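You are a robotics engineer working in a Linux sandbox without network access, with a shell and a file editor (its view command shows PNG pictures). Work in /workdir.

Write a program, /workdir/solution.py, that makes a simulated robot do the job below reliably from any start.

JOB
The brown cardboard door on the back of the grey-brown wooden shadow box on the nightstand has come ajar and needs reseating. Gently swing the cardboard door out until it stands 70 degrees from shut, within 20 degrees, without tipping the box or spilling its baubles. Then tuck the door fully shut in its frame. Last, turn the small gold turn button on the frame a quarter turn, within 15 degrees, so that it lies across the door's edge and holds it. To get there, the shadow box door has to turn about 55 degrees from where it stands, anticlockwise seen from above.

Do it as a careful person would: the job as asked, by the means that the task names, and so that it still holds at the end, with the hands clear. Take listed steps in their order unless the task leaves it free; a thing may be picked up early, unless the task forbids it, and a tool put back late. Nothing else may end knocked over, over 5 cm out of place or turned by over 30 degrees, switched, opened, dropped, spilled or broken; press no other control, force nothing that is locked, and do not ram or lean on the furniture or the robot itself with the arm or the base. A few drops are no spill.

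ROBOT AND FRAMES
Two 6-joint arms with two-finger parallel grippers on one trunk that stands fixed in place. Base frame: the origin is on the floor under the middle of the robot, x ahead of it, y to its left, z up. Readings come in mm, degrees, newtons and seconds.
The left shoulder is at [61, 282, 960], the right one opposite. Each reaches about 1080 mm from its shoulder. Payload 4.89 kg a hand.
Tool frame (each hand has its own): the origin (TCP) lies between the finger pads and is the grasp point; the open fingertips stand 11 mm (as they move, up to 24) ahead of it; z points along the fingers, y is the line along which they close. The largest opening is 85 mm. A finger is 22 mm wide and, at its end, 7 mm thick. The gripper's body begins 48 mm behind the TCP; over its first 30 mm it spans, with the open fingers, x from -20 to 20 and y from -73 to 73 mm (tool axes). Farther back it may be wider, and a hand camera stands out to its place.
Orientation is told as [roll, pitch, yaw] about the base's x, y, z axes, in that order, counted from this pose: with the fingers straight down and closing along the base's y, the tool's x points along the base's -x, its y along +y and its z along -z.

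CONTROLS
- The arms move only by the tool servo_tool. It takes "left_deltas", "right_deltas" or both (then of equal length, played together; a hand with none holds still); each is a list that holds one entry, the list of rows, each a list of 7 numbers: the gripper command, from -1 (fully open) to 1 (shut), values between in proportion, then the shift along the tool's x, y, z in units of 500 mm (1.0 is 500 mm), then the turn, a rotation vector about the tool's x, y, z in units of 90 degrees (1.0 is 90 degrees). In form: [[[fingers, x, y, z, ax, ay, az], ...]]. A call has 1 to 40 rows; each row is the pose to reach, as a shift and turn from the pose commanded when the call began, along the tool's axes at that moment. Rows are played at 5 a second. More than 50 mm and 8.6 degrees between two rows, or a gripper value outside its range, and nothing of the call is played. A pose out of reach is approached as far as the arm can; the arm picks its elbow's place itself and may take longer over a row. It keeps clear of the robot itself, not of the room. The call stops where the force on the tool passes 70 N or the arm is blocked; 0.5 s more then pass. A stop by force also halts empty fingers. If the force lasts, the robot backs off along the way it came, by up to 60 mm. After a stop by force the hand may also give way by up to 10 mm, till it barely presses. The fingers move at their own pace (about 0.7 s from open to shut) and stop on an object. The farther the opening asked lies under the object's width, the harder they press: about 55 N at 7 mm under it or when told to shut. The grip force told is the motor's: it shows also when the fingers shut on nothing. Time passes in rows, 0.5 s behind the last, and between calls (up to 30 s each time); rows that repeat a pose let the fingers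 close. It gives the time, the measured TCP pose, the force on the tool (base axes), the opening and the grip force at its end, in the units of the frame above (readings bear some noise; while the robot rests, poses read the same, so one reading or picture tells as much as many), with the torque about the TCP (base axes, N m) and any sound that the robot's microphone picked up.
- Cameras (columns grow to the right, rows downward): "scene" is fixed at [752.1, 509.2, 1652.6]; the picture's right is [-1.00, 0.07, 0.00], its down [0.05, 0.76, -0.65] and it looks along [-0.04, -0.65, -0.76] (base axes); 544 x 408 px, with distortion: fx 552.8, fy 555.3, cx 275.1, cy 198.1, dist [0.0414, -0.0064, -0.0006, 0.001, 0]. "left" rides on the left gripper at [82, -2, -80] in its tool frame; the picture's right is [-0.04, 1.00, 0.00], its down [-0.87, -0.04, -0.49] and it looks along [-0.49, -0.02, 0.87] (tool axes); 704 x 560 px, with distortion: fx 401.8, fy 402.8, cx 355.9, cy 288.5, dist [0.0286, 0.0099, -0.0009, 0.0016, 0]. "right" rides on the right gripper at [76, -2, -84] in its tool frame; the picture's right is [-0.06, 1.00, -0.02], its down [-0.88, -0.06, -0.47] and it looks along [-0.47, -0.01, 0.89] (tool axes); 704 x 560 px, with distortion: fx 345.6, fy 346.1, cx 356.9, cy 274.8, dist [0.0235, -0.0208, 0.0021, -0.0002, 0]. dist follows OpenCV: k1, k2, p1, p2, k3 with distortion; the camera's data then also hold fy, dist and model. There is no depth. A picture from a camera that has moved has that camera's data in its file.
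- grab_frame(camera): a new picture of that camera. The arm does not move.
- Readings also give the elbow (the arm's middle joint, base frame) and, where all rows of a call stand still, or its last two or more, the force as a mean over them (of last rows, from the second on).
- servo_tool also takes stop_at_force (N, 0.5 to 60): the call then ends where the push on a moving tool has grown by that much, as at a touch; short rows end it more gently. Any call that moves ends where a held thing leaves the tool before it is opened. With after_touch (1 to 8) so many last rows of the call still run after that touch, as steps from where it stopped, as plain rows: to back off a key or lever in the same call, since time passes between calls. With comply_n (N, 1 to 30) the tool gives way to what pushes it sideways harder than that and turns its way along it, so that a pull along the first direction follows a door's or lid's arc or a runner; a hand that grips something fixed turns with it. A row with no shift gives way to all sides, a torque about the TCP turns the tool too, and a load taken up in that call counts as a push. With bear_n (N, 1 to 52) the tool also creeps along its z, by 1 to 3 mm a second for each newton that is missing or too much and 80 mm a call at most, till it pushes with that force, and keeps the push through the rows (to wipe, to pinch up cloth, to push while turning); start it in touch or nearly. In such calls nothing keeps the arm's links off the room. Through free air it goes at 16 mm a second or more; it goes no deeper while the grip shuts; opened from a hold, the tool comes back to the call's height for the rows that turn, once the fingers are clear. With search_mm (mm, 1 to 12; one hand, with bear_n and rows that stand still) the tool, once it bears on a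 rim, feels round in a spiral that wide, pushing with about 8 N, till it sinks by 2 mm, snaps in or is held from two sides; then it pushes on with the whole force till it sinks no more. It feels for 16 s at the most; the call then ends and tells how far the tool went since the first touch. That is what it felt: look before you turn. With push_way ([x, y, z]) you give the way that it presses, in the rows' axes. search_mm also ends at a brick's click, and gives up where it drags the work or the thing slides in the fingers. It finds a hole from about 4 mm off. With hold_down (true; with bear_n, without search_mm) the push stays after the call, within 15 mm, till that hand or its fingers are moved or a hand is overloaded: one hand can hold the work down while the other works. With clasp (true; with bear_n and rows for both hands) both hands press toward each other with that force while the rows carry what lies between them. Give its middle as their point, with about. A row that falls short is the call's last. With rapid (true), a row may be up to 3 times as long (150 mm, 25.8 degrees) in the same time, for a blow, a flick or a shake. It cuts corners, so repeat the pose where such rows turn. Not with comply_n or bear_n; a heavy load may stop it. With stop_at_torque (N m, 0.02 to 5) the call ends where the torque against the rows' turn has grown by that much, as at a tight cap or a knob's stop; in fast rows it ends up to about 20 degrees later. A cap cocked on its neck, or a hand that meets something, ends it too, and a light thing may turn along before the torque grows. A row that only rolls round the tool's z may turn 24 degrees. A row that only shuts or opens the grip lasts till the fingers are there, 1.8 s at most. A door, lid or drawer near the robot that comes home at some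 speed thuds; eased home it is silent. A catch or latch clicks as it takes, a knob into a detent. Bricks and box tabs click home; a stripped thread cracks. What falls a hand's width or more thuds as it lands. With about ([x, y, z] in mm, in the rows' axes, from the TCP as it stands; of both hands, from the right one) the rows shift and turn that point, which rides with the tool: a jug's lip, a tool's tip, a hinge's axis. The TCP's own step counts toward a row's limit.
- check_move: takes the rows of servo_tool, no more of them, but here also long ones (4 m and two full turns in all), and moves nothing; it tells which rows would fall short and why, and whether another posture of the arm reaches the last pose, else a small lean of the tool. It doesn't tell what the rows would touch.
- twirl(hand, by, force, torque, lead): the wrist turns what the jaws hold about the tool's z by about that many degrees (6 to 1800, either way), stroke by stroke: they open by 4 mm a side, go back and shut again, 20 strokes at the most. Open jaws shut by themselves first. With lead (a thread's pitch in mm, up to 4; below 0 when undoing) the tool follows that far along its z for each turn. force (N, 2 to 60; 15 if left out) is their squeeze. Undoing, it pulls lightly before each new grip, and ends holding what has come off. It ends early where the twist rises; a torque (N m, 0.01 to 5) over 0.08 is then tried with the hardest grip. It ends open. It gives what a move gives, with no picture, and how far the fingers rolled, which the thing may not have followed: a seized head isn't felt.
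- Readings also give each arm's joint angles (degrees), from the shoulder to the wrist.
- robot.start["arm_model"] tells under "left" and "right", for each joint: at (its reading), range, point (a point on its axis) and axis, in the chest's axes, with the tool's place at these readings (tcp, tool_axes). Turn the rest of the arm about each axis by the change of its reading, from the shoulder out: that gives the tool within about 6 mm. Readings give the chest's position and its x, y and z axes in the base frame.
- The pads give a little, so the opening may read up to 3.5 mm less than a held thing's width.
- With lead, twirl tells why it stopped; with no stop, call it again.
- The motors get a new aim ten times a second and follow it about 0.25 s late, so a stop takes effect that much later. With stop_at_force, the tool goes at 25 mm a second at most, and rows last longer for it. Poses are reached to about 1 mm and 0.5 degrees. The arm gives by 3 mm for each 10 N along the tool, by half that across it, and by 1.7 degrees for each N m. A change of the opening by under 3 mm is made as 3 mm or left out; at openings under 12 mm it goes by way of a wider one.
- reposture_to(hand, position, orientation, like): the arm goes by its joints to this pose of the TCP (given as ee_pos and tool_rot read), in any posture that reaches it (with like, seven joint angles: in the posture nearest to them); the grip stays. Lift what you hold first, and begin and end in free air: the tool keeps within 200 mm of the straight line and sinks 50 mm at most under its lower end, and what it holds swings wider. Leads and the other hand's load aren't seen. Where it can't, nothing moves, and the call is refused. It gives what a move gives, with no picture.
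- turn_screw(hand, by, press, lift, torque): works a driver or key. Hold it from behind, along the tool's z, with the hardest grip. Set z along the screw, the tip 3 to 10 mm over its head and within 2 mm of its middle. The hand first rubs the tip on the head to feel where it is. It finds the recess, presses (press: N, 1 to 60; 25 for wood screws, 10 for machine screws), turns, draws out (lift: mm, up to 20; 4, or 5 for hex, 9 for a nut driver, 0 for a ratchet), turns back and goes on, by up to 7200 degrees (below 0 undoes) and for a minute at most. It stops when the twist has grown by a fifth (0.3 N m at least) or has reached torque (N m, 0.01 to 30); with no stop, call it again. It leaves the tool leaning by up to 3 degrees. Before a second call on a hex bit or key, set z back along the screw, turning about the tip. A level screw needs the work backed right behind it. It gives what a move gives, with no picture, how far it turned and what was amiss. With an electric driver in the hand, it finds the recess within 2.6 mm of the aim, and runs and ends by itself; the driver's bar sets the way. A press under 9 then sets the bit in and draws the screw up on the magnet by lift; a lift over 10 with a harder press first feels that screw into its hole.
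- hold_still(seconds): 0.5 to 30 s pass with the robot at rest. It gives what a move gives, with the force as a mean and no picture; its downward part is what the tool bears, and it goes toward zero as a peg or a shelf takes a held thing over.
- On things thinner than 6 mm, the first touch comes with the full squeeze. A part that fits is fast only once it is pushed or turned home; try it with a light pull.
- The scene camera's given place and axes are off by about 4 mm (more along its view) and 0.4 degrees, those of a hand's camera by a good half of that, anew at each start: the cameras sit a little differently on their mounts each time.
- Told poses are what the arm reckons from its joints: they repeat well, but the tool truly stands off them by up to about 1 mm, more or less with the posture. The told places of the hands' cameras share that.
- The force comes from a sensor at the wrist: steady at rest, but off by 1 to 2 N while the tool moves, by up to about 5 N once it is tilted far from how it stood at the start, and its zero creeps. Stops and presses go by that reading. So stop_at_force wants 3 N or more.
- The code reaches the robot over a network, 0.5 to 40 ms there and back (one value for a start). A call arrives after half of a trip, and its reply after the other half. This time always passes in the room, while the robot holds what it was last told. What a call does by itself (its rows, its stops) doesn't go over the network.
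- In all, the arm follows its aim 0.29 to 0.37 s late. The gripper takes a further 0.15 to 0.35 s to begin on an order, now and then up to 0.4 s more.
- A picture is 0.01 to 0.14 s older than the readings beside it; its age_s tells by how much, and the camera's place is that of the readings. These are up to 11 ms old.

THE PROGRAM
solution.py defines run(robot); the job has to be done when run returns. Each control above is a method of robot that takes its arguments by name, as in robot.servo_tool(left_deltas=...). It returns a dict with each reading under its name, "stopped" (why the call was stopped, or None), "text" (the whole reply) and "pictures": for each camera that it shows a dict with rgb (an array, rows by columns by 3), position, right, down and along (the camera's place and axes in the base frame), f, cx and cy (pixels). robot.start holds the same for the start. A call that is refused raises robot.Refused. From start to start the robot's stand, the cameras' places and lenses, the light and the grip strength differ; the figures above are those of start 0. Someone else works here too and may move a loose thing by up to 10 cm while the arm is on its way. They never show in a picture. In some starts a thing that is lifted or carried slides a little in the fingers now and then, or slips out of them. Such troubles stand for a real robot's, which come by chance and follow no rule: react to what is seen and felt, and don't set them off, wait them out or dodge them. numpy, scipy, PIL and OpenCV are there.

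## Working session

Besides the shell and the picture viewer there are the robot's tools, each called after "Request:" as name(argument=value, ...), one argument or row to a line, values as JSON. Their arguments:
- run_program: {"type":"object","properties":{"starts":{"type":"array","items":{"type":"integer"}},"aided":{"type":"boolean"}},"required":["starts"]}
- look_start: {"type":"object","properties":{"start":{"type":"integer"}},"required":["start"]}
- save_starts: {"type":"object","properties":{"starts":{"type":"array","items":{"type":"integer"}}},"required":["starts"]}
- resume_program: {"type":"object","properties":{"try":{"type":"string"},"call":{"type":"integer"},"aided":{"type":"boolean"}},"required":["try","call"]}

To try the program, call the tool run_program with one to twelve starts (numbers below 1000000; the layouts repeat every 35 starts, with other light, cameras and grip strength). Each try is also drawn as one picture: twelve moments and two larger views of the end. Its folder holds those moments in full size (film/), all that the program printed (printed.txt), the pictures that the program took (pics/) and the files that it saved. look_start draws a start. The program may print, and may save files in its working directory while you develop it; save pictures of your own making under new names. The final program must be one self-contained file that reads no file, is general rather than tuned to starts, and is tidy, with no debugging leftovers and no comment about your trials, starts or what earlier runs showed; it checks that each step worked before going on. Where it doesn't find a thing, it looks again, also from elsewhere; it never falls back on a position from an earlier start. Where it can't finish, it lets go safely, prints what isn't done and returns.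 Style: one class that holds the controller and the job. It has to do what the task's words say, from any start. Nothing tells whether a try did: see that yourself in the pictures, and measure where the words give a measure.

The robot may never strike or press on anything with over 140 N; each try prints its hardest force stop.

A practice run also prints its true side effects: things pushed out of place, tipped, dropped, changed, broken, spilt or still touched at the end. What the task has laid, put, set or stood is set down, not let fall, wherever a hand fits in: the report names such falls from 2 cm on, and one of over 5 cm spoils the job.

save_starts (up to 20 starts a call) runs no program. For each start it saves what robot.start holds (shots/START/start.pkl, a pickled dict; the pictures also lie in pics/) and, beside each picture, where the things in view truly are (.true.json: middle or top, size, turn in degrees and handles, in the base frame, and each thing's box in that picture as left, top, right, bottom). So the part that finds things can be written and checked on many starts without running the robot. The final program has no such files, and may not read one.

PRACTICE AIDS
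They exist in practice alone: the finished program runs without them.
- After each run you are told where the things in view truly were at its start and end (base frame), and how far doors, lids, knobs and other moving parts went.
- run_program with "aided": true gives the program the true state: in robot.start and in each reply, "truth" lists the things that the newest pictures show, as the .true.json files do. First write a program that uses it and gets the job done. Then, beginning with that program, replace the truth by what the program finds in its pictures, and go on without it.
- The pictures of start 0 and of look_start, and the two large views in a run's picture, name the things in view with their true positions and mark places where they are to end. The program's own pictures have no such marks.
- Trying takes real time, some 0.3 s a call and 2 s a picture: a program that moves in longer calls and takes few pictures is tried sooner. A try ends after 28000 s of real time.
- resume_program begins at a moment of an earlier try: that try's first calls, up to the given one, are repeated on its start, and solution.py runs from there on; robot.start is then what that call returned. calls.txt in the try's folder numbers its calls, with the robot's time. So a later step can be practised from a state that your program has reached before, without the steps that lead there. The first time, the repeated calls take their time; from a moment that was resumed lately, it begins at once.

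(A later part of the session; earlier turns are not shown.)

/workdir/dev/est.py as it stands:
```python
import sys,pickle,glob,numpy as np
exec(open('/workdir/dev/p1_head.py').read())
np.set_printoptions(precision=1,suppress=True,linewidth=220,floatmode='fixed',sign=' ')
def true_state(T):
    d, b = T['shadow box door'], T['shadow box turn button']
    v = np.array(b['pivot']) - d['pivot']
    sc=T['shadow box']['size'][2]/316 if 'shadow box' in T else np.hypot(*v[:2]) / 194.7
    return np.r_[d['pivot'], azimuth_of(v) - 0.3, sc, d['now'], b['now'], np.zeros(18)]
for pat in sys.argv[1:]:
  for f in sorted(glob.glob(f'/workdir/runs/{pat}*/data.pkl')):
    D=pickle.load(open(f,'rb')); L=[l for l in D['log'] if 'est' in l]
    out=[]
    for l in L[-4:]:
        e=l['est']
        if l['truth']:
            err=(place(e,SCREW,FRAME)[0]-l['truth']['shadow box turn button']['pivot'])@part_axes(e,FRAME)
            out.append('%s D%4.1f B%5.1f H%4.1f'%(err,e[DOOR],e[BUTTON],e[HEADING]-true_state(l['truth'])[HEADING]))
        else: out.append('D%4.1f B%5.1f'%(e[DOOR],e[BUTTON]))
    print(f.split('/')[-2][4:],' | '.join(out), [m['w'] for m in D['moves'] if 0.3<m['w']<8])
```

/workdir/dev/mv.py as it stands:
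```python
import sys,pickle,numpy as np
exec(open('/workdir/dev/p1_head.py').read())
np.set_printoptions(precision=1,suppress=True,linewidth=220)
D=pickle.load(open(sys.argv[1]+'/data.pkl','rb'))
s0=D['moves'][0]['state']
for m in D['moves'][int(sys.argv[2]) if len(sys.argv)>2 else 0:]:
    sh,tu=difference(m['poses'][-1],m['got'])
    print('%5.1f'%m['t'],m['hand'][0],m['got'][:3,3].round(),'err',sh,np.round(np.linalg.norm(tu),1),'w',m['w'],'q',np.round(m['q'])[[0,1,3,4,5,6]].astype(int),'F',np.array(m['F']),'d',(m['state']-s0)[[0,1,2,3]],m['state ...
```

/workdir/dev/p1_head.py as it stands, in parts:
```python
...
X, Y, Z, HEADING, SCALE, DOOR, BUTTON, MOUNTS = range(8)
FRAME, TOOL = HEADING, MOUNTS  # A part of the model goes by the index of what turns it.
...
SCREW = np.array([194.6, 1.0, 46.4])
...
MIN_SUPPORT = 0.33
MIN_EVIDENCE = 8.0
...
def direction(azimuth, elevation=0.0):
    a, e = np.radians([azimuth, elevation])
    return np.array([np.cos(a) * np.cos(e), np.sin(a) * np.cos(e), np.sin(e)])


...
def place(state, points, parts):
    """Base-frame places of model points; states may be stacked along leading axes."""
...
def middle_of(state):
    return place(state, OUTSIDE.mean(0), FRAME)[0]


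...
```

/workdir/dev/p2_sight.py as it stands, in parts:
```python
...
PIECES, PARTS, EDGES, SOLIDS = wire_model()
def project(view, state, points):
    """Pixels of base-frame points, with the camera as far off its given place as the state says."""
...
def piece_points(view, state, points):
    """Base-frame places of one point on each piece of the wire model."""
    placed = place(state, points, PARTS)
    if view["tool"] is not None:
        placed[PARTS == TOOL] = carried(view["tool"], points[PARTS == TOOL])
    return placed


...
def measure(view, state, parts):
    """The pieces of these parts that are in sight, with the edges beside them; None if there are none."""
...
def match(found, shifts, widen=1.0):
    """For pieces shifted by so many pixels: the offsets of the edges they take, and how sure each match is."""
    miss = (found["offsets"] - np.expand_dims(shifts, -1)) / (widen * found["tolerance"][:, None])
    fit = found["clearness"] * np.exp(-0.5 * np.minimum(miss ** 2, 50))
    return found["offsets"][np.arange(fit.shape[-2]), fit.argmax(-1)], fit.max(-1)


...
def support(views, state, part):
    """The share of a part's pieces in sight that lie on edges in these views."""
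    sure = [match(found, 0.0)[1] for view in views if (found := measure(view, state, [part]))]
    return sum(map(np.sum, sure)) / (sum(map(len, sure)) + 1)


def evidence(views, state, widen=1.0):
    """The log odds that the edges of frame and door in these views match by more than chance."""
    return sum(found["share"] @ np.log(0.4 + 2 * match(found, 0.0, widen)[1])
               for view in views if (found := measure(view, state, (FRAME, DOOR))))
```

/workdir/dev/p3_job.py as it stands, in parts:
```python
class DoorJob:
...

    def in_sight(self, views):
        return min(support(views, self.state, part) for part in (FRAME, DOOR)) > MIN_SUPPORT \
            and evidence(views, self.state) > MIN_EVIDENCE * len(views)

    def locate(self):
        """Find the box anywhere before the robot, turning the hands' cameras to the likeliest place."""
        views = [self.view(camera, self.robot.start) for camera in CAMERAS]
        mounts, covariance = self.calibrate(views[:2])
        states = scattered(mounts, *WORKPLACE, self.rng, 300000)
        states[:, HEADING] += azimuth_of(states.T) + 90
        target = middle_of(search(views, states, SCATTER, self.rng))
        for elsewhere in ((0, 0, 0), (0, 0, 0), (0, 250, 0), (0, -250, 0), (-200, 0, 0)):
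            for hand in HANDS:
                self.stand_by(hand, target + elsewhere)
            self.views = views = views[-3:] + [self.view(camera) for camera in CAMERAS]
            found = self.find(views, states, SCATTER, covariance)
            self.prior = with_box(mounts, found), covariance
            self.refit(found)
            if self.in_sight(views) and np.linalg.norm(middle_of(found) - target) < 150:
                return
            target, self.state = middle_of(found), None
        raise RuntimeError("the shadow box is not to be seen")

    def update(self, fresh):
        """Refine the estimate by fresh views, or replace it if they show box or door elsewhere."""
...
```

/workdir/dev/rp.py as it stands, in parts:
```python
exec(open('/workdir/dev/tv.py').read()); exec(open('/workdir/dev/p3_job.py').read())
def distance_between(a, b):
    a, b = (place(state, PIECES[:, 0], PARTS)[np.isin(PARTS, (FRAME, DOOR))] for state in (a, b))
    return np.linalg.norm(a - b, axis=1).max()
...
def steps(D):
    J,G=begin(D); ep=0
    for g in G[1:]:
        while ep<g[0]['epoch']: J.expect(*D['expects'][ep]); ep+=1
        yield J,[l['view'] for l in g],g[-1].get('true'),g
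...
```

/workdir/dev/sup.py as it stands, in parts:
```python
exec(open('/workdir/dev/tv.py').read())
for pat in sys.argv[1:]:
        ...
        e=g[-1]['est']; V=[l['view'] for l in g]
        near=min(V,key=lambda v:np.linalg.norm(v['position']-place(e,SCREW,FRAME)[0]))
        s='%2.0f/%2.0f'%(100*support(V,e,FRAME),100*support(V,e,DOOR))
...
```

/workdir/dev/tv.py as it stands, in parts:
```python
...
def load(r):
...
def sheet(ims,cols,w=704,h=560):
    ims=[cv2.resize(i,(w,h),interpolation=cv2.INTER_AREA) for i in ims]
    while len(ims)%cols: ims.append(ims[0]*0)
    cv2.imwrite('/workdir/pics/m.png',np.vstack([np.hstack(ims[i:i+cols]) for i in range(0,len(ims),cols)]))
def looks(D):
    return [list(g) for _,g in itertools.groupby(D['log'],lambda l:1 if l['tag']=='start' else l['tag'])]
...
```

```bash
cd /workdir && python3 - <<'E'
p='dev/p3_job.py'; s=open(p).read()
old=s[s.index("    def in_sight"):s.index("    def locate")]
s=s.replace(old,'''    def in_sight(self, views):
        """Whether the views together bear out the frame, and at least one of them the door."""
        door = max(support([view], self.state, DOOR) for view in views)
        frame = support(views, self.state, FRAME)
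        return min(frame, door) > MIN_SUPPORT and evidence(views, self.state) > MIN_EVIDENCE * len(views)

''')
open(p,'w').write(s)
E
cat dev/p1_head.py dev/p2_sight.py dev/p3_job.py dev/logged.py > solution.py && python3 -c "import solution"
cat > dev/t7.py <<'E'
import os; os.environ['OMP_NUM_THREADS']=os.environ['OPENBLAS_NUM_THREADS']='1'
exec(open('/workdir/dev/rp.py').read()); import copy; cv2.setNumThreads(1)
R=[]; rng=np.random.default_rng(int(sys.argv[1]))
fs=sorted(f for p in sys.argv[2:] for f in glob.glob(f'/workdir/runs/{p}*/data.pkl'))[int(sys.argv[1])%2::2]
for f in fs:
    D=load(f[:-9])
    for k,(J,V,T,g) in enumerate(steps(D)):
        for kind,d in (('none',0),('moved',rng.uniform(8,100)),('far',300)):
            K=copy.copy(J); mv=np.zeros(len(T))
            if d:
                s=J.state.copy(); m=middle_of(s); s[HEADING]+=rng.uniform(-15,15); s[:3]+=m-middle_of(s)+d*direction(rng.uniform(0,360)); mv=s-J.state
                K.state=s; K.views=[]; K.prior=s,J.covariance
            ok=K.update(V); e=K.state
            R.append((f.split('/')[-2][9:],k,kind,d,ok,distance_between(e,T),support(V,e,FRAME),support(V,e,DOOR),max(support([v],e,DOOR) for v in V),*[evidence(V,e,w)/len(V) for w in (1,1.5,2)],min(support([v],e,FRAME) for v in V)))
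        J.update(V)
    pickle.dump(R,open(f'/tmp/t7_{sys.argv[1]}.pkl','wb'))
E
nohup python3 dev/t7.py 0 011 013 014 > /tmp/t7_0.log 2>&1 &
nohup python3 dev/t7.py 1 011 013 014 > /tmp/t7_1.log 2>&1 &
sleep 20; cat /tmp/t7_*.log
```

```text
(no output)
```

Request:
run_program(
  starts=[130,131,132,133,134,135,136,137,138,139],
  aided=true,
)

```text
start 130: the program ran to its end; ended at 170 s after 61 calls; force stops 0; side effects: none; picture: runs/015_start130/film.png
truly, at the start (base frame, mm): shadow box door middle [789.0, 19.0, 820.0], turned to 15.0 degrees (shut 0.0, open 120.0); shadow box turn button middle [842.0, 103.0, 873.0], turned to 90.0 degrees (shut 0.0, open 90.0); glass vase middle [931.0, 363.0, 830.0], turned -58.0 degrees; gift bow middle [837.0, 1.0, 980.0], turned 67.0 degrees; black jar candle middle [895.0, 224.0, 739.0], turned -44.0 degrees; bauble middle [865.0, 65.0, 775.0], turned 17.0 degrees; shadow box middle [838.0, 2.0, 820.0], turned 67.0 degrees; wood slice middle [950.0, 268.0, 684.0], turned -58.0 degrees; bauble middle [855.0, 42.0, 742.0], turned 53.0 degrees; striped jar candle middle [1001.0, 208.0, 755.0], turned -66.0 degrees; bauble middle [864.0, 63.0, 706.0], turned -111.0 degrees
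truly, at the end (base frame, mm): shadow box door middle [811.0, 13.0, 820.0], turned to 0.0 degrees (shut 0.0, open 120.0); shadow box turn button middle [840.0, 94.0, 863.0], turned to 2.3 degrees (shut 0.0, open 90.0); gift bow middle [838.0, 1.0, 980.0], turned 67.0 degrees
truly, parts that move: shadow box door turns from 0 (shut) to 120 (open) degrees: 15 at the start, 0 to 69.6 on the way, 0 at the end; shadow box turn button turns from 0 (shut) to 90 (open) degrees: 90 at the start, 2.3 to 90 on the way, 2.3 at the end; top nightstand drawer slides from 0 (shut) to 279 (open) mm: 0 at the start, 0 to 0 on the way, 0 at the end; middle nightstand drawer slides from 0 (shut) to 279 (open) mm: 0 at the start, 0 to 0 on the way, 0 at the end
2.1:146 2.1:77 1.3:90 1.4:88 2.1:80 1.8:68 1.7:52 2.0:57 3.0:41 3.1:35 3.5:41 cpu 42
The door was swung out and is shut, and the button lies across its edge.

start 131: the program ran to its end; ended at 170 s after 61 calls; force stops 0; side effects: none; picture: runs/015_start131/film.png
truly, at the start (base frame, mm): shadow box door middle [673.0, -31.0, 822.0], turned to 15.0 degrees (shut 0.0, open 120.0); shadow box turn button middle [679.0, 68.0, 876.0], turned to 90.0 degrees (shut 0.0, open 90.0); gift bow middle [724.0, -24.0, 983.0], turned 97.0 degrees; bauble middle [717.0, 45.0, 778.0], turned 46.0 degrees; bauble middle [731.0, -69.0, 813.0], turned -106.0 degrees; bauble middle [733.0, -91.0, 779.0], turned -157.0 degrees; shadow box middle [724.0, -23.0, 822.0], turned 97.0 degrees; bauble middle [723.0, -1.0, 784.0], turned -83.0 degrees; bauble middle [726.0, -29.0, 818.0], turned -166.0 degrees; black jar candle middle [837.0, 220.0, 741.0], turned -74.0 degrees; bauble middle [720.0, 21.0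, 745.0], turned 82.0 degrees; bauble middle [728.0, -45.0, 781.0], turned -77.0 degrees; bauble middle [717.0, 44.0, 709.0], turned -82.0 degrees; glass vase middle [932.0, 321.0, 827.0], turned -88.0 degrees; bauble middle [731.0, -67.0, 746.0], turned -168.0 degrees; bauble middle [725.0, -24.0, 745.0], turned -110.0 degrees
truly, at the end (base frame, mm): shadow box door middle [697.0, -25.0, 822.0], turned to 0.0 degrees (shut 0.0, open 120.0); shadow box turn button middle [682.0, 59.0, 866.0], turned to 2.3 degrees (shut 0.0, open 90.0); gift bow middle [725.0, -23.0, 983.0], turned 96.0 degrees
truly, parts that move: shadow box door turns from 0 (shut) to 120 (open) degrees: 15 at the start, 0 to 69.9 on the way, 0 at the end; shadow box turn button turns from 0 (shut) to 90 (open) degrees: 90 at the start, 2.3 to 90 on the way, 2.3 at the end; top nightstand drawer slides from 0 (shut) to 279 (open) mm: 0 at the start, 0 to 0 on the way, 0 at the end
1.9:154 1.7:99 1.5:93 1.5:96 1.3:108 0.9:50 0.9:33 1.1:52 1.0:30 1.0:33 0.7:32 cpu 45
The door was swung out and is shut, and the button lies across its edge.

start 132: the program ran to its end; ended at 168 s after 61 calls; force stops 0; side effects: none; picture: runs/015_start132/film.png
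truly, at the start (base frame, mm): shadow box door middle [582.0, -32.0, 828.0], turned to 15.0 degrees (shut 0.0, open 120.0); shadow box turn button middle [611.0, 63.0, 881.0], turned to 90.0 degrees (shut 0.0, open 90.0); gift bow middle [633.0, -37.0, 987.0], turned 83.0 degrees; shadow box middle [633.0, -36.0, 828.0], turned 83.0 degrees; bauble middle [625.0, -104.0, 785.0], turned -171.0 degrees; bauble middle [637.0, -15.0, 789.0], turned -97.0 degrees; bauble middle [643.0, 32.0, 783.0], turned 32.0 degrees; bauble middle [640.0, 7.0, 750.0], turned 68.0 degrees; bauble middle [637.0, -15.0, 714.0], turned -13.0 degrees; bauble middle [643.0, 31.0, 714.0], turned -96.0 degrees; black jar candle middle [759.0, 160.0, 745.0], turned -86.0 degrees; glass vase middle [878.0, 236.0, 830.0], turned -100.0 degrees; striped jar candle middle [826.0, 78.0, 761.0], turned -108.0 degrees
truly, at the end (base frame, mm): shadow box door middle [606.0, -31.0, 828.0], turned to 0.0 degrees (shut 0.0, open 120.0); shadow box turn button middle [612.0, 54.0, 872.0], turned to 2.5 degrees (shut 0.0, open 90.0); gift bow middle [634.0, -36.0, 987.0], turned 82.0 degrees; shadow box middle [634.0, -35.0, 828.0], turned 82.0 degrees
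truly, parts that move: shadow box door turns from 0 (shut) to 120 (open) degrees: 15 at the start, 0 to 69.8 on the way, 0 at the end; shadow box turn button turns from 0 (shut) to 90 (open) degrees: 90 at the start, 2.5 to 90 on the way, 2.5 at the end; top nightstand drawer slides from 0 (shut) to 281 (open) mm: 0 at the start, 0 to 0 on the way, 0 at the end; middle nightstand drawer slides from 0 (shut) to 281 (open) mm: 0 at the start, 0 to 0 on the way, 0 at the end
1.5:205 1.0:103 1.4:95 1.4:98 1.0:105 1.1:92 1.0:62 2.4:74 3.2:46 3.2:54 3.8:50 cpu 45
The door was swung out and is shut, and the button lies across its edge.

start 133: the program ran to its end; ended at 171 s after 61 calls; force stops 0; side effects: none; picture: runs/015_start133/film.png
truly, at the start (base frame, mm): shadow box door middle [798.0, 3.0, 893.0], turned to 15.0 degrees (shut 0.0, open 120.0); shadow box turn button middle [792.0, 111.0, 951.0], turned to 90.0 degrees (shut 0.0, open 90.0); gift bow middle [852.0, 17.0, 1068.0], turned 103.0 degrees
truly, at the end (base frame, mm): shadow box door middle [822.0, 14.0, 893.0], turned to 0.3 degrees (shut 0.0, open 120.0); shadow box turn button middle [795.0, 104.0, 941.0], turned to 2.8 degrees (shut 0.0, open 90.0)
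truly, parts that move: shadow box door turns from 0 (shut) to 120 (open) degrees: 15 at the start, 0 to 69.9 on the way, 0.3 at the end; shadow box turn button turns from 0 (shut) to 90 (open) degrees: 90 at the start, 2.8 to 90 on the way, 2.8 at the end; top nightstand drawer slides from 0 (shut) to 306 (open) mm: 0 at the start, 0 to 0 on the way, 0 at the end
1.1:164 0.9:116 1.4:107 1.5:110 1.1:132 1.1:65 0.9:47 0.8:54 0.9:45 0.8:37 0.6:37 cpu 44
The door was swung out and is shut, and the button lies across its edge.

start 134: the program ran to its end; ended at 238 s after 88 calls; force stops 0; side effects: none; picture: runs/015_start134/film.png
truly, at the start (base frame, mm): shadow box door middle [704.0, -11.0, 817.0], turned to 15.0 degrees (shut 0.0, open 120.0); shadow box turn button middle [739.0, 80.0, 870.0], turned to 90.0 degrees (shut 0.0, open 90.0); gift bow middle [754.0, -19.0, 975.0], turned 79.0 degrees; shadow box middle [754.0, -18.0, 817.0], turned 79.0 degrees; bauble middle [759.0, 2.0, 779.0], turned -101.0 degrees; glass vase middle [931.0, 289.0, 833.0], turned -114.0 degrees; bauble middle [755.0, -20.0, 741.0], turned -128.0 degrees; black jar candle middle [809.0, 250.0, 736.0], turned -100.0 degrees; bauble middle [751.0, -42.0, 706.0], turned 158.0 degrees; bauble middle [768.0, 48.0, 774.0], turned 28.0 degrees; bauble middle [764.0, 24.0, 741.0], turned 64.0 degrees; bauble middle [759.0, 2.0, 706.0], turned -17.0 degrees; striped jar candle middle [852.0, 163.0, 752.0], turned -122.0 degrees; glass candle lid middle [850.0, -116.0, 683.0], turned -141.0 degrees; bauble middle [768.0, 46.0, 706.0], turned -99.0 degrees; wood slice middle [871.0, 230.0, 683.0], turned -114.0 degrees
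truly, at the end (base frame, mm): shadow box door middle [729.0, -12.0, 817.0], turned to 0.0 degrees (shut 0.0, open 120.0); shadow box turn button middle [742.0, 71.0, 860.0], turned to 1.2 degrees (shut 0.0, open 90.0); gift bow middle [757.0, -20.0, 975.0], turned 78.0 degrees
truly, parts that move: shadow box door turns from 0 (shut) to 120 (open) degrees: 15 at the start, 0 to 70 on the way, 0 at the end; shadow box turn button turns from 0 (shut) to 90 (open) degrees: 90 at the start, -0 to 90 on the way, 1.2 at the end; top nightstand drawer slides from 0 (shut) to 277 (open) mm: 0 at the start, 0 to 0 on the way, 0 at the end; middle nightstand drawer slides from 0 (shut) to 277 (open) mm: 0 at the start, 0 to 0 on the way, 0 at the end
1.9:220 2.0:85 1.7:90 1.6:89 1.9:100 2.0:84! 1.9:71 3.2:64 4.0:46 4.3:55 4.7:47 4.7:50 3.2:63 4.0:48 3.9:43 4.6:47 cpu 60
The door was swung out and is shut, and the button lies across its edge.

start 135: the program ran to its end; ended at 170 s after 61 calls; force stops 0; side effects: none; picture: runs/015_start135/film.png
truly, at the start (base frame, mm): shadow box door middle [740.0, -54.0, 888.0], turned to 15.0 degrees (shut 0.0, open 120.0); shadow box turn button middle [797.0, 35.0, 944.0], turned to 90.0 degrees (shut 0.0, open 90.0); gift bow middle [792.0, -73.0, 1058.0], turned 67.0 degrees; bauble middle [774.0, -118.0, 878.0], turned -135.0 degrees; bauble middle [765.0, -140.0, 842.0], turned 173.0 degrees; shadow box middle [792.0, -73.0, 888.0], turned 67.0 degrees; bauble middle [784.0, -95.0, 843.0], turned -107.0 degrees; bauble middle [774.0, -117.0, 806.0], turned 163.0 degrees; bauble middle [766.0, -138.0, 767.0], turned 0.0 degrees
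truly, at the end (base frame, mm): shadow box door middle [765.0, -61.0, 888.0], turned to 0.0 degrees (shut 0.0, open 120.0); shadow box turn button middle [795.0, 25.0, 934.0], turned to 2.2 degrees (shut 0.0, open 90.0); gift bow middle [793.0, -74.0, 1058.0], turned 67.0 degrees
truly, parts that move: shadow box door turns from 0 (shut) to 120 (open) degrees: 15 at the start, 0 to 69.9 on the way, 0 at the end; shadow box turn button turns from 0 (shut) to 90 (open) degrees: 90 at the start, 2.2 to 90 on the way, 2.2 at the end; top nightstand drawer slides from 0 (shut) to 301 (open) mm: 0 at the start, 0 to 0 on the way, 0 at the end; middle nightstand drawer slides from 0 (shut) to 301 (open) mm: 0 at the start, 0 to 0 on the way, 0 at the end
3.2:153 3.1:63 2.5:80 2.4:81 2.6:78 2.9:70 2.5:45 3.1:64 4.1:34 4.2:34 4.5:34 cpu 44
The door was swung out and is shut, and the button lies across its edge.

start 136: the program ran to its end; ended at 167 s after 61 calls; force stops 0; side effects: none; picture: runs/015_start136/film.png
truly, at the start (base frame, mm): shadow box door middle [720.0, -34.0, 808.0], turned to 15.0 degrees (shut 0.0, open 120.0); shadow box turn button middle [770.0, 50.0, 861.0], turned to 90.0 degrees (shut 0.0, open 90.0); gift bow middle [768.0, -51.0, 967.0], turned 69.0 degrees; bauble middle [753.0, -94.0, 799.0], turned -134.0 degrees; bauble middle [745.0, -114.0, 766.0], turned 175.0 degrees; bauble middle [767.0, -56.0, 804.0], turned 166.0 degrees; shadow box middle [769.0, -51.0, 808.0], turned 69.0 degrees; bauble middle [762.0, -72.0, 767.0], turned -105.0 degrees; bauble middle [754.0, -92.0, 732.0], turned 165.0 degrees; glass vase middle [895.0, 256.0, 811.0], turned -52.0 degrees; bauble middle [746.0, -113.0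, 696.0], turned 1.0 degrees; bauble middle [769.0, -52.0, 732.0], turned -138.0 degrees
truly, at the end (base frame, mm): shadow box door middle [742.0, -41.0, 808.0], turned to 0.0 degrees (shut 0.0, open 120.0); shadow box turn button middle [767.0, 40.0, 851.0], turned to 2.5 degrees (shut 0.0, open 90.0); gift bow middle [768.0, -52.0, 967.0], turned 69.0 degrees
truly, parts that move: shadow box door turns from 0 (shut) to 120 (open) degrees: 15 at the start, 0 to 70.1 on the way, 0 at the end; shadow box turn button turns from 0 (shut) to 90 (open) degrees: 90 at the start, 2.5 to 90 on the way, 2.5 at the end; top nightstand drawer slides from 0 (shut) to 276 (open) mm: 0 at the start, 0 to 0 on the way, 0 at the end
2.1:174 1.0:75 0.8:86 0.7:90 1.0:86 0.9:76 0.8:49 1.6:61 2.2:29 2.8:39 2.7:27 cpu 43
The door was swung out and is shut, and the button lies across its edge.

start 137: the program ran to its end; ended at 169 s after 61 calls; force stops 0; side effects: none; picture: runs/015_start137/film.png
truly, at the start (base frame, mm): shadow box door middle [703.0, -12.0, 821.0], turned to 15.0 degrees (shut 0.0, open 120.0); shadow box turn button middle [710.0, 86.0, 874.0], turned to 90.0 degrees (shut 0.0, open 90.0); gift bow middle [754.0, -6.0, 980.0], turned 96.0 degrees; bauble middle [759.0, -50.0, 812.0], turned -107.0 degrees; bauble middle [756.0, -11.0, 816.0], turned -167.0 degrees; bauble middle [762.0, -72.0, 778.0], turned -158.0 degrees; shadow box middle [754.0, -5.0, 821.0], turned 96.0 degrees; glass vase middle [909.0, 315.0, 840.0], turned -91.0 degrees; bauble middle [757.0, -27.0, 779.0], turned -78.0 degrees; bauble middle [748.0, 63.0, 777.0], turned 45.0 degrees; black jar candle middle [811.0, 229.0, 739.0], turned -77.0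 degrees; bauble middle [759.0, -49.0, 745.0], turned -169.0 degrees; bauble middle [753.0, 16.0, 782.0], turned -84.0 degrees
truly, at the end (base frame, mm): shadow box door middle [726.0, -8.0, 821.0], turned to 0.0 degrees (shut 0.0, open 120.0); shadow box turn button middle [713.0, 76.0, 864.0], turned to 2.2 degrees (shut 0.0, open 90.0); gift bow middle [755.0, -6.0, 980.0], turned 95.0 degrees
truly, parts that move: shadow box door turns from 0 (shut) to 120 (open) degrees: 15 at the start, 0 to 69.9 on the way, 0 at the end; shadow box turn button turns from 0 (shut) to 90 (open) degrees: 90 at the start, 2.2 to 90 on the way, 2.2 at the end; top nightstand drawer slides from 0 (shut) to 277 (open) mm: 0 at the start, 0 to 0 on the way, 0 at the end
2.4:161 2.2:92 2.4:89 2.5:87 1.8:103 1.9:37 1.7:30 1.7:52 1.1:39 1.4:41 1.3:35 cpu 45
The door was swung out and is shut, and the button lies across its edge.

start 138: the program ran to its end; ended at 170 s after 61 calls; force stops 0; side effects: none; picture: runs/015_start138/film.png
truly, at the start (base frame, mm): shadow box door middle [750.0, -54.0, 828.0], turned to 15.0 degrees (shut 0.0, open 120.0); shadow box turn button middle [811.0, 24.0, 881.0], turned to 90.0 degrees (shut 0.0, open 90.0); gift bow middle [796.0, -77.0, 988.0], turned 62.0 degrees; bauble middle [775.0, -118.0, 819.0], turned -141.0 degrees; bauble middle [765.0, -137.0, 785.0], turned 168.0 degrees; glass vase middle [934.0, 213.0, 849.0], turned -45.0 degrees; bauble middle [794.0, -82.0, 823.0], turned 159.0 degrees; shadow box middle [796.0, -76.0, 828.0], turned 62.0 degrees; bauble middle [786.0, -97.0, 786.0], turned -112.0 degrees; bauble middle [829.0, -17.0, 783.0], turned 11.0 degrees; bauble middle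 [776.0, -116.0, 751.0], turned 157.0 degrees; bauble middle [807.0, -58.0, 789.0], turned -118.0 degrees; bauble middle [766.0, -135.0, 715.0], turned -6.0 degrees; bauble middle [796.0, -78.0, 751.0], turned -145.0 degrees; bauble middle [818.0, -38.0, 750.0], turned 47.0 degrees; bauble middle [786.0, -98.0, 715.0], turned 141.0 degrees
truly, at the end (base frame, mm): shadow box door middle [772.0, -64.0, 828.0], turned to 0.0 degrees (shut 0.0, open 120.0); shadow box turn button middle [808.0, 14.0, 871.0], turned to 2.2 degrees (shut 0.0, open 90.0); gift bow middle [796.0, -79.0, 988.0], turned 61.0 degrees
truly, parts that move: shadow box door turns from 0 (shut) to 120 (open) degrees: 15 at the start, 0 to 70.2 on the way, 0 at the end; shadow box turn button turns from 0 (shut) to 90 (open) degrees: 90 at the start, 2.2 to 90 on the way, 2.2 at the end; top nightstand drawer slides from 0 (shut) to 282 (open) mm: 0 at the start, 0 to 0 on the way, 0 at the end
1.8:153 1.0:77 0.8:82 0.7:81 0.9:82 1.0:64 1.0:50 1.8:61 2.4:46 2.3:44 2.1:45 cpu 44
The door was swung out and is shut, and the button lies across its edge.

start 139: the program ran to its end; ended at 166 s after 61 calls; force stops 0; side effects: none; picture: runs/015_start139/film.png
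truly, at the start (base frame, mm): shadow box door middle [738.0, -60.0, 787.0], turned to 15.0 degrees (shut 0.0, open 120.0); shadow box turn button middle [733.0, 35.0, 838.0], turned to 90.0 degrees (shut 0.0, open 90.0); gift bow middle [786.0, -47.0, 941.0], turned 103.0 degrees; shadow box middle [786.0, -47.0, 787.0], turned 103.0 degrees
truly, at the end (base frame, mm): shadow box door middle [759.0, -53.0, 787.0], turned to 0.0 degrees (shut 0.0, open 120.0); shadow box turn button middle [735.0, 26.0, 829.0], turned to 2.6 degrees (shut 0.0, open 90.0); gift bow middle [786.0, -47.0, 941.0], turned 103.0 degrees
truly, parts that move: shadow box door turns from 0 (shut) to 120 (open) degrees: 15 at the start, 0 to 69.8 on the way, 0 at the end; shadow box turn button turns from 0 (shut) to 90 (open) degrees: 90 at the start, 2.6 to 90 on the way, 2.6 at the end; top nightstand drawer slides from 0 (shut) to 268 (open) mm: 0 at the start, 0 to 0 on the way, 0 at the end
2.5:176 1.6:122 1.4:111 1.4:114 1.2:126 0.9:95 0.7:57 2.4:67 2.0:35 2.2:35 3.1:37 cpu 44
The door was swung out and is shut, and the button lies across its edge.
```

```bash
cd /workdir && python3 dev/est.py 015; python3 dev/mv.py runs/015_start133 26 | cut -c1-170; python3 dev/mv.py runs/015_start134 25 | head -12 | cut -c1-170; python3 - <<'E'
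import pickle,numpy as np
np.set_printoptions(precision=1,suppress=True,linewidth=200)
for r in (133,134):
    D=pickle.load(open(f'/workdir/runs/015_start{r}/data.pkl','rb'))
    print([tuple(np.round(l['est'][5:7],1).tolist()) for l in D['log'] if 'est' in l]); print(D['log'][-1]['est'][7:19])
E
ps aux | grep t7.py | head -3; cat /tmp/t7_*.log
```

```text
start130 [-0.9 -1.0 -0.0] D 0.5 B 89.6 H 0.1 | [-0.3 -1.1  0.0] D 1.3 B 90.2 H-0.0 | [-0.3 -1.0 -0.0] D 1.3 B 89.8 H 0.0 | [ 0.2 -0.8  0.0] D 1.4 B  0.2 H 0.0 [2.3, 2.3]
start131 [-0.3  0.9 -0.8] D-0.2 B 91.0 H 0.4 | [-0.0  0.8 -0.8] D-0.1 B 90.9 H 0.4 | [-0.0  0.8 -0.8] D-0.1 B 90.9 H 0.4 | [ 0.3  0.5 -0.7] D 0.1 B  2.1 H 0.2 [2.4, 2.4]
start132 [-0.3  0.0 -0.0] D 0.7 B 90.3 H 0.0 | [ 0.2  0.1 -0.0] D 1.0 B 90.0 H 0.0 | [ 0.0  0.2 -0.0] D 1.0 B 90.3 H 0.0 | [-0.1  0.2 -0.0] D 1.2 B  2.5 H 0.1 [2.3, 2.3]
start133 [ 0.4  0.3  0.1] D-0.2 B 92.1 H 0.2 | [ 0.4 -0.4 -0.1] D 0.0 B 91.0 H 0.1 | [ 0.3 -0.4 -0.2] D 0.0 B 93.9 H 0.1 | [ 0.3 -0.0 -0.2] D 0.4 B  2.5 H 0.1 [2.7, 2.4]
start134 [ 0.3 -0.3 -0.5] D 1.1 B -7.0 H 0.2 | [ 0.3 -0.4 -0.4] D 1.4 B -7.1 H 0.1 | [ 0.2 -0.4 -0.3] D 1.4 B -6.7 H 0.1 | [ 0.0  0.2 -0.3] D 1.5 B -0.3 H 0.3 [2.3, 2.3, 3.6, 2.3]
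start135 [-0.8 -0.1 -1.4] D 0.7 B 88.8 H 0.4 | [-0.4 -0.5 -1.3] D 1.2 B 86.6 H 0.2 | [-0.3 -0.4 -1.4] D 1.2 B 89.9 H 0.2 | [ 0.3 -0.3 -1.3] D 1.3 B -0.1 H-0.0 [2.4, 2.4]
start136 [-0.8 -0.5  0.2] D 0.7 B 88.8 H-0.1 | [-0.2 -0.6  0.1] D 0.9 B 87.3 H-0.2 | [-0.1 -0.3  0.1] D 1.0 B 89.1 H-0.1 | [ 0.8 -0.3  0.0] D 1.0 B  1.7 H-0.1 [2.3, 2.3]
start137 [-0.3 -0.7 -0.8] D-0.0 B 90.6 H-0.0 | [-0.1 -0.5 -0.4] D-0.0 B 90.7 H-0.0 | [-0.2 -0.6 -0.6] D 0.2 B 91.5 H-0.1 | [ 0.3 -0.2 -0.5] D 0.0 B  1.7 H 0.1 [2.6, 2.6]
start138 [-0.2  0.3  0.1] D 0.5 B 89.7 H 0.4 | [ 0.3 -0.1  0.1] D 0.8 B 90.5 H 0.3 | [ 0.3  0.0  0.1] D 0.7 B 90.3 H 0.2 | [ 0.3 -0.8  0.1] D 0.9 B  1.6 H-0.1 [2.4, 2.4]
start139 [ 0.3 -1.0  0.3] D-0.5 B 90.3 H-0.4 | [ 0.4 -0.6  0.3] D 0.8 B 90.8 H-0.3 | [ 0.2 -0.5  0.4] D 0.9 B 92.1 H-0.3 | [ 0.9 -0.1  0.4] D 1.1 B  3.4 H-0.3 [2.5, 2.5]
133.9 r [728.  98. 957.] err [ 0.6  0.2 -0.8] 0.4 w 85.2 q [  35   43   80   34 -112   -1] F [ 0.7 -0.7 -0.2] d [ 0.   1.   0.  -0.3] [ 0. 90.] 
139.8 r [728.  98. 957.] err [ 0.6  0.2 -0.8] 0.4 w 14.7 q [  35   43   80   34 -112   -1] F [ 0.6 -0.7 -0.2] d [ 0.   1.   0.  -0.3] [ 0. 90.] 
143.0 r [767. 108. 956.] err [ 0.6 -0.2 -0.6] 0.2 w 14.4 q [  34   47   72   29 -111   -4] F [ 0.3 -0.7  0. ] d [ 0.   1.   0.  -0.3] [ 0. 90.] 
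145.4 r [767. 108. 957.] err [ 0.7 -0.5 -0.3] 2.2 w 2.7 q [  34   47   72   29 -111   -2] F [1.  1.  0.5] d [1. 3. 1. 0.] [ 0.3 90. ] 
155.0 r [771.  92. 942.] err [ 0.6 -0.2 -0.1] 0.5 w 2.4 q [  32   47   75   32 -109   88] F [ 1.2 -0.8  0. ] d [1. 2. 0. 0.] [0.3 2.8] 
158.1 r [771.  92. 943.] err [-0.4 -1.3 -0.4] 0.4 w 14.7 q [  32   47   75   32 -109   88] F [ 0.3  0.  -0.3] d [1. 3. 0. 0.] [0.3 2.8] 
160.3 r [713.  78. 941.] err [ 0.4 -0.1 -0. ] 0.4 w 14.7 q [  34   42   86   38 -111   88] F [ 0.6 -0.4  0. ] d [1. 3. 0. 0.] [0.3 2.8] 
161.8 r [713.  78. 941.] err [ 0.4 -0.6  0.1] 0.2 w 14.7 q [  34   42   86   37 -111   90] F [ 0.9 -0.3  0.1] d [1. 3. 0. 0.] [0.3 2.8] 
164.4 r [713.  78. 941.] err [ 0.4 -0.6  0.1] 0.2 w 85.2 q [  34   42   86   37 -111   90] F [ 0.9 -0.2  0.3] d [1. 3. 0. 0.] [0.3 2.8] 
171.5 r [ 435. -137. 1184.] err [-1.7  0.1 -0.6] 0.4 w 85.2 q [ 20 -19 110 -18 -89   0] F [0.3 0.5 0.6] d [1. 3. 0. 0.] [0.3 2.8] 
127.4 l [655.  84. 860.] err [-0.  -0.3  0.4] 0.1 w 85.3 q [  22   36  115   62 -100  -90] F [ 3.5 -2.8 -2.6] d [ 1.   0.   0.  -0.4] [ 0. 90.] 
134.4 l [677.  94. 873.] err [ 0.1 -0.2 -0. ] 0.3 w 85.3 q [ 20  35 113  59 -98   0] F [ 3.4 -2.8 -3.1] d [ 1.   0.   0.  -0.4] [ 0. 90.] 
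140.4 l [677.  94. 873.] err [ 0.2 -0.2 -0. ] 0.3 w 14.8 q [ 20  35 113  59 -98   0] F [ 3.3 -3.  -3.1] d [ 1.   0.   0.  -0.4] [ 0. 90.] 
143.7 l [716.  86. 873.] err [-0.  -0.6  0.1] 0.3 w 14.8 q [ 19  38 107  55 -97   0] F [ 3.3 -2.2 -3. ] d [ 1.   0.   0.  -0.4] [ 0. 90.] 
146.4 l [716.  86. 873.] err [ 0.2 -0.4  0.1] 0.3 w 2.3 q [ 19  38 107  55 -97   0] F [ 3.1 -3.4 -2.4] d [ 0.   1.   0.  -0.7] [ 0. 90.] 
154.7 l [713.  73. 860.] err [-0.6 -0.6 -0.1] 0.4 w 2.3 q [ 20  40 106  56 -99 -88] F [ 3.9 -2.3 -0.5] d [ 1.   0.   0.  -0.3] [0.  2.5] 
156.9 l [713.  73. 860.] err [-0.5  0.2 -0.2] 0.3 w 14.8 q [ 20  40 106  56 -99 -88] F [ 3.9 -2.2 -2.2] d [ 1.   0.   0.  -0.3] [0.  2.4] 
159.4 l [654.  84. 859.] err [-0.2  0.5  0.1] 0.3 w 14.8 q [  22   36  115   61 -100  -88] F [ 4.  -2.5 -2.8] d [ 1.   0.   0.  -0.3] [0.  2.4] 
160.9 l [654.  84. 860.] err [-0.2 -0.2  0.1] 0.3 w 14.8 q [  22   36  115   61 -100  -90] F [ 3.5 -2.5 -2.6] d [ 1.   0.   0.  -0.3] [0.  2.4] 
163.7 l [654.  84. 860.] err [-0.2 -0.1  0.1] 0.3 w 85.3 q [  22   36  115   61 -100  -90] F [ 3.4 -2.4 -2.7] d [ 1.   0.   0.  -0.3] [0.  2.4] 
170.3 l [661.  61. 770.] err [ 0.2 -0.6  0.5] 0.2 w 85.3 q [  24   45  107   49 -103    3] F [ 3.2 -2.  -2.7] d [ 1.   0.   0.  -0.3] [0.  2.4] 
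175.6 l [661.  61. 771.] err [ 0.1 -0.  -0. ] 0.0 w 0.0 q [  24   45  107   49 -103    2] F [ 3.3 -2.1 -2.7] d [ 1.   0.   0.  -0.3] [0.  2.4] 
[(15.3, 89.3), (15.1, 90.2), (70.0, 91.3), (70.0, 91.6), (20.7, 91.0), (20.6, 90.7), (20.6, 91.7), (-0.2, 92.1), (0.0, 91.0), (0.0, 93.9), (0.4, 2.5)]
[ 3.7  3.8 -0.4 -0.1  0.1  0.   1.3 -2.6  2.   0.1 -0.  -0.1]
[(15.0, 90.0), (15.0, 88.0), (69.9, 89.5), (70.0, 90.4), (20.8, 89.7), (21.0, 88.5), (20.9, 88.6), (1.0, 88.9), (1.3, 89.7), (1.4, 90.2), (1.5, -0.2), (1.5, -7.3), (1.1, -7.0), (1.4, -7.1), (1.4, -6.7), (1.5, -0.3)]
[ 1.6 -1.2  4.1  0.1 -0.2 -0.1  1.7 -2.1 -2.7 -0.2 -0.1 -0.2]
agent     4799  0.0  0.0   4320  2684 ?        S    06:33   0:00 grep t7.py
```

```bash
cd /workdir && cat > dev/zb.py <<'E'
exec(open('/workdir/dev/tv.py').read())
ims=[]
def crop(v,e,txt,sc=4,h=50,lines=True):
    c=project(v,e,place(e,[0,0,9],BUTTON))[0].round().astype(int)
    im=np.asarray(v['rgb'])[...,::-1]; im=(255*(im/255.)**0.8).astype(np.uint8)
    im=cv2.resize(np.pad(im,((h,h),(h,h),(0,0)))[c[1]:c[1]+2*h,c[0]:c[0]+2*h],None,fx=sc,fy=sc,interpolation=cv2.INTER_CUBIC)
    m=measure(v,e,(FRAME,DOOR,BUTTON)); off,sure=match(m,0.)
    if lines:
      for p,n,s,k in zip(project(v,e,piece_points(v,e,PIECES.mean(1)))[m['seen']],m['normals'],sure,PARTS[m['seen']]):
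        t=np.array([n[1],-n[0]])*2; a,b=(((q-c+h+0.5)*sc-0.5)*16 for q in (p-t,p+t))
        cv2.line(im,tuple(map(int,a)),tuple(map(int,b)),((0,255,0) if k!=DOOR else (255,255,0)) if s>0.3 else (0,0,255),1,cv2.LINE_AA,4)
    cv2.putText(im,txt,(3,14),0,0.5,(0,255,255),1); return im
if sys.argv[0].endswith('zb.py'):
  for a in sys.argv[1:]:
    r,idx=a.split(':'); D=load(r); G=looks(D)
    for i in idx.split(','):
        g=G[int(i)]; e=g[-1]['est']
        v=min((l['view'] for l in g),key=lambda v:np.linalg.norm(v['position']-place(e,SCREW,FRAME)[0]))
        ims.append(crop(v,e,f'{r}:{i} D{e[DOOR]:.1f} B{e[BUTTON]:.1f}'))
  sheet(ims,3,400,400)
E
python3 dev/zb.py 134:9,10,13 133:8,9,10
```

```text
(no output)
```

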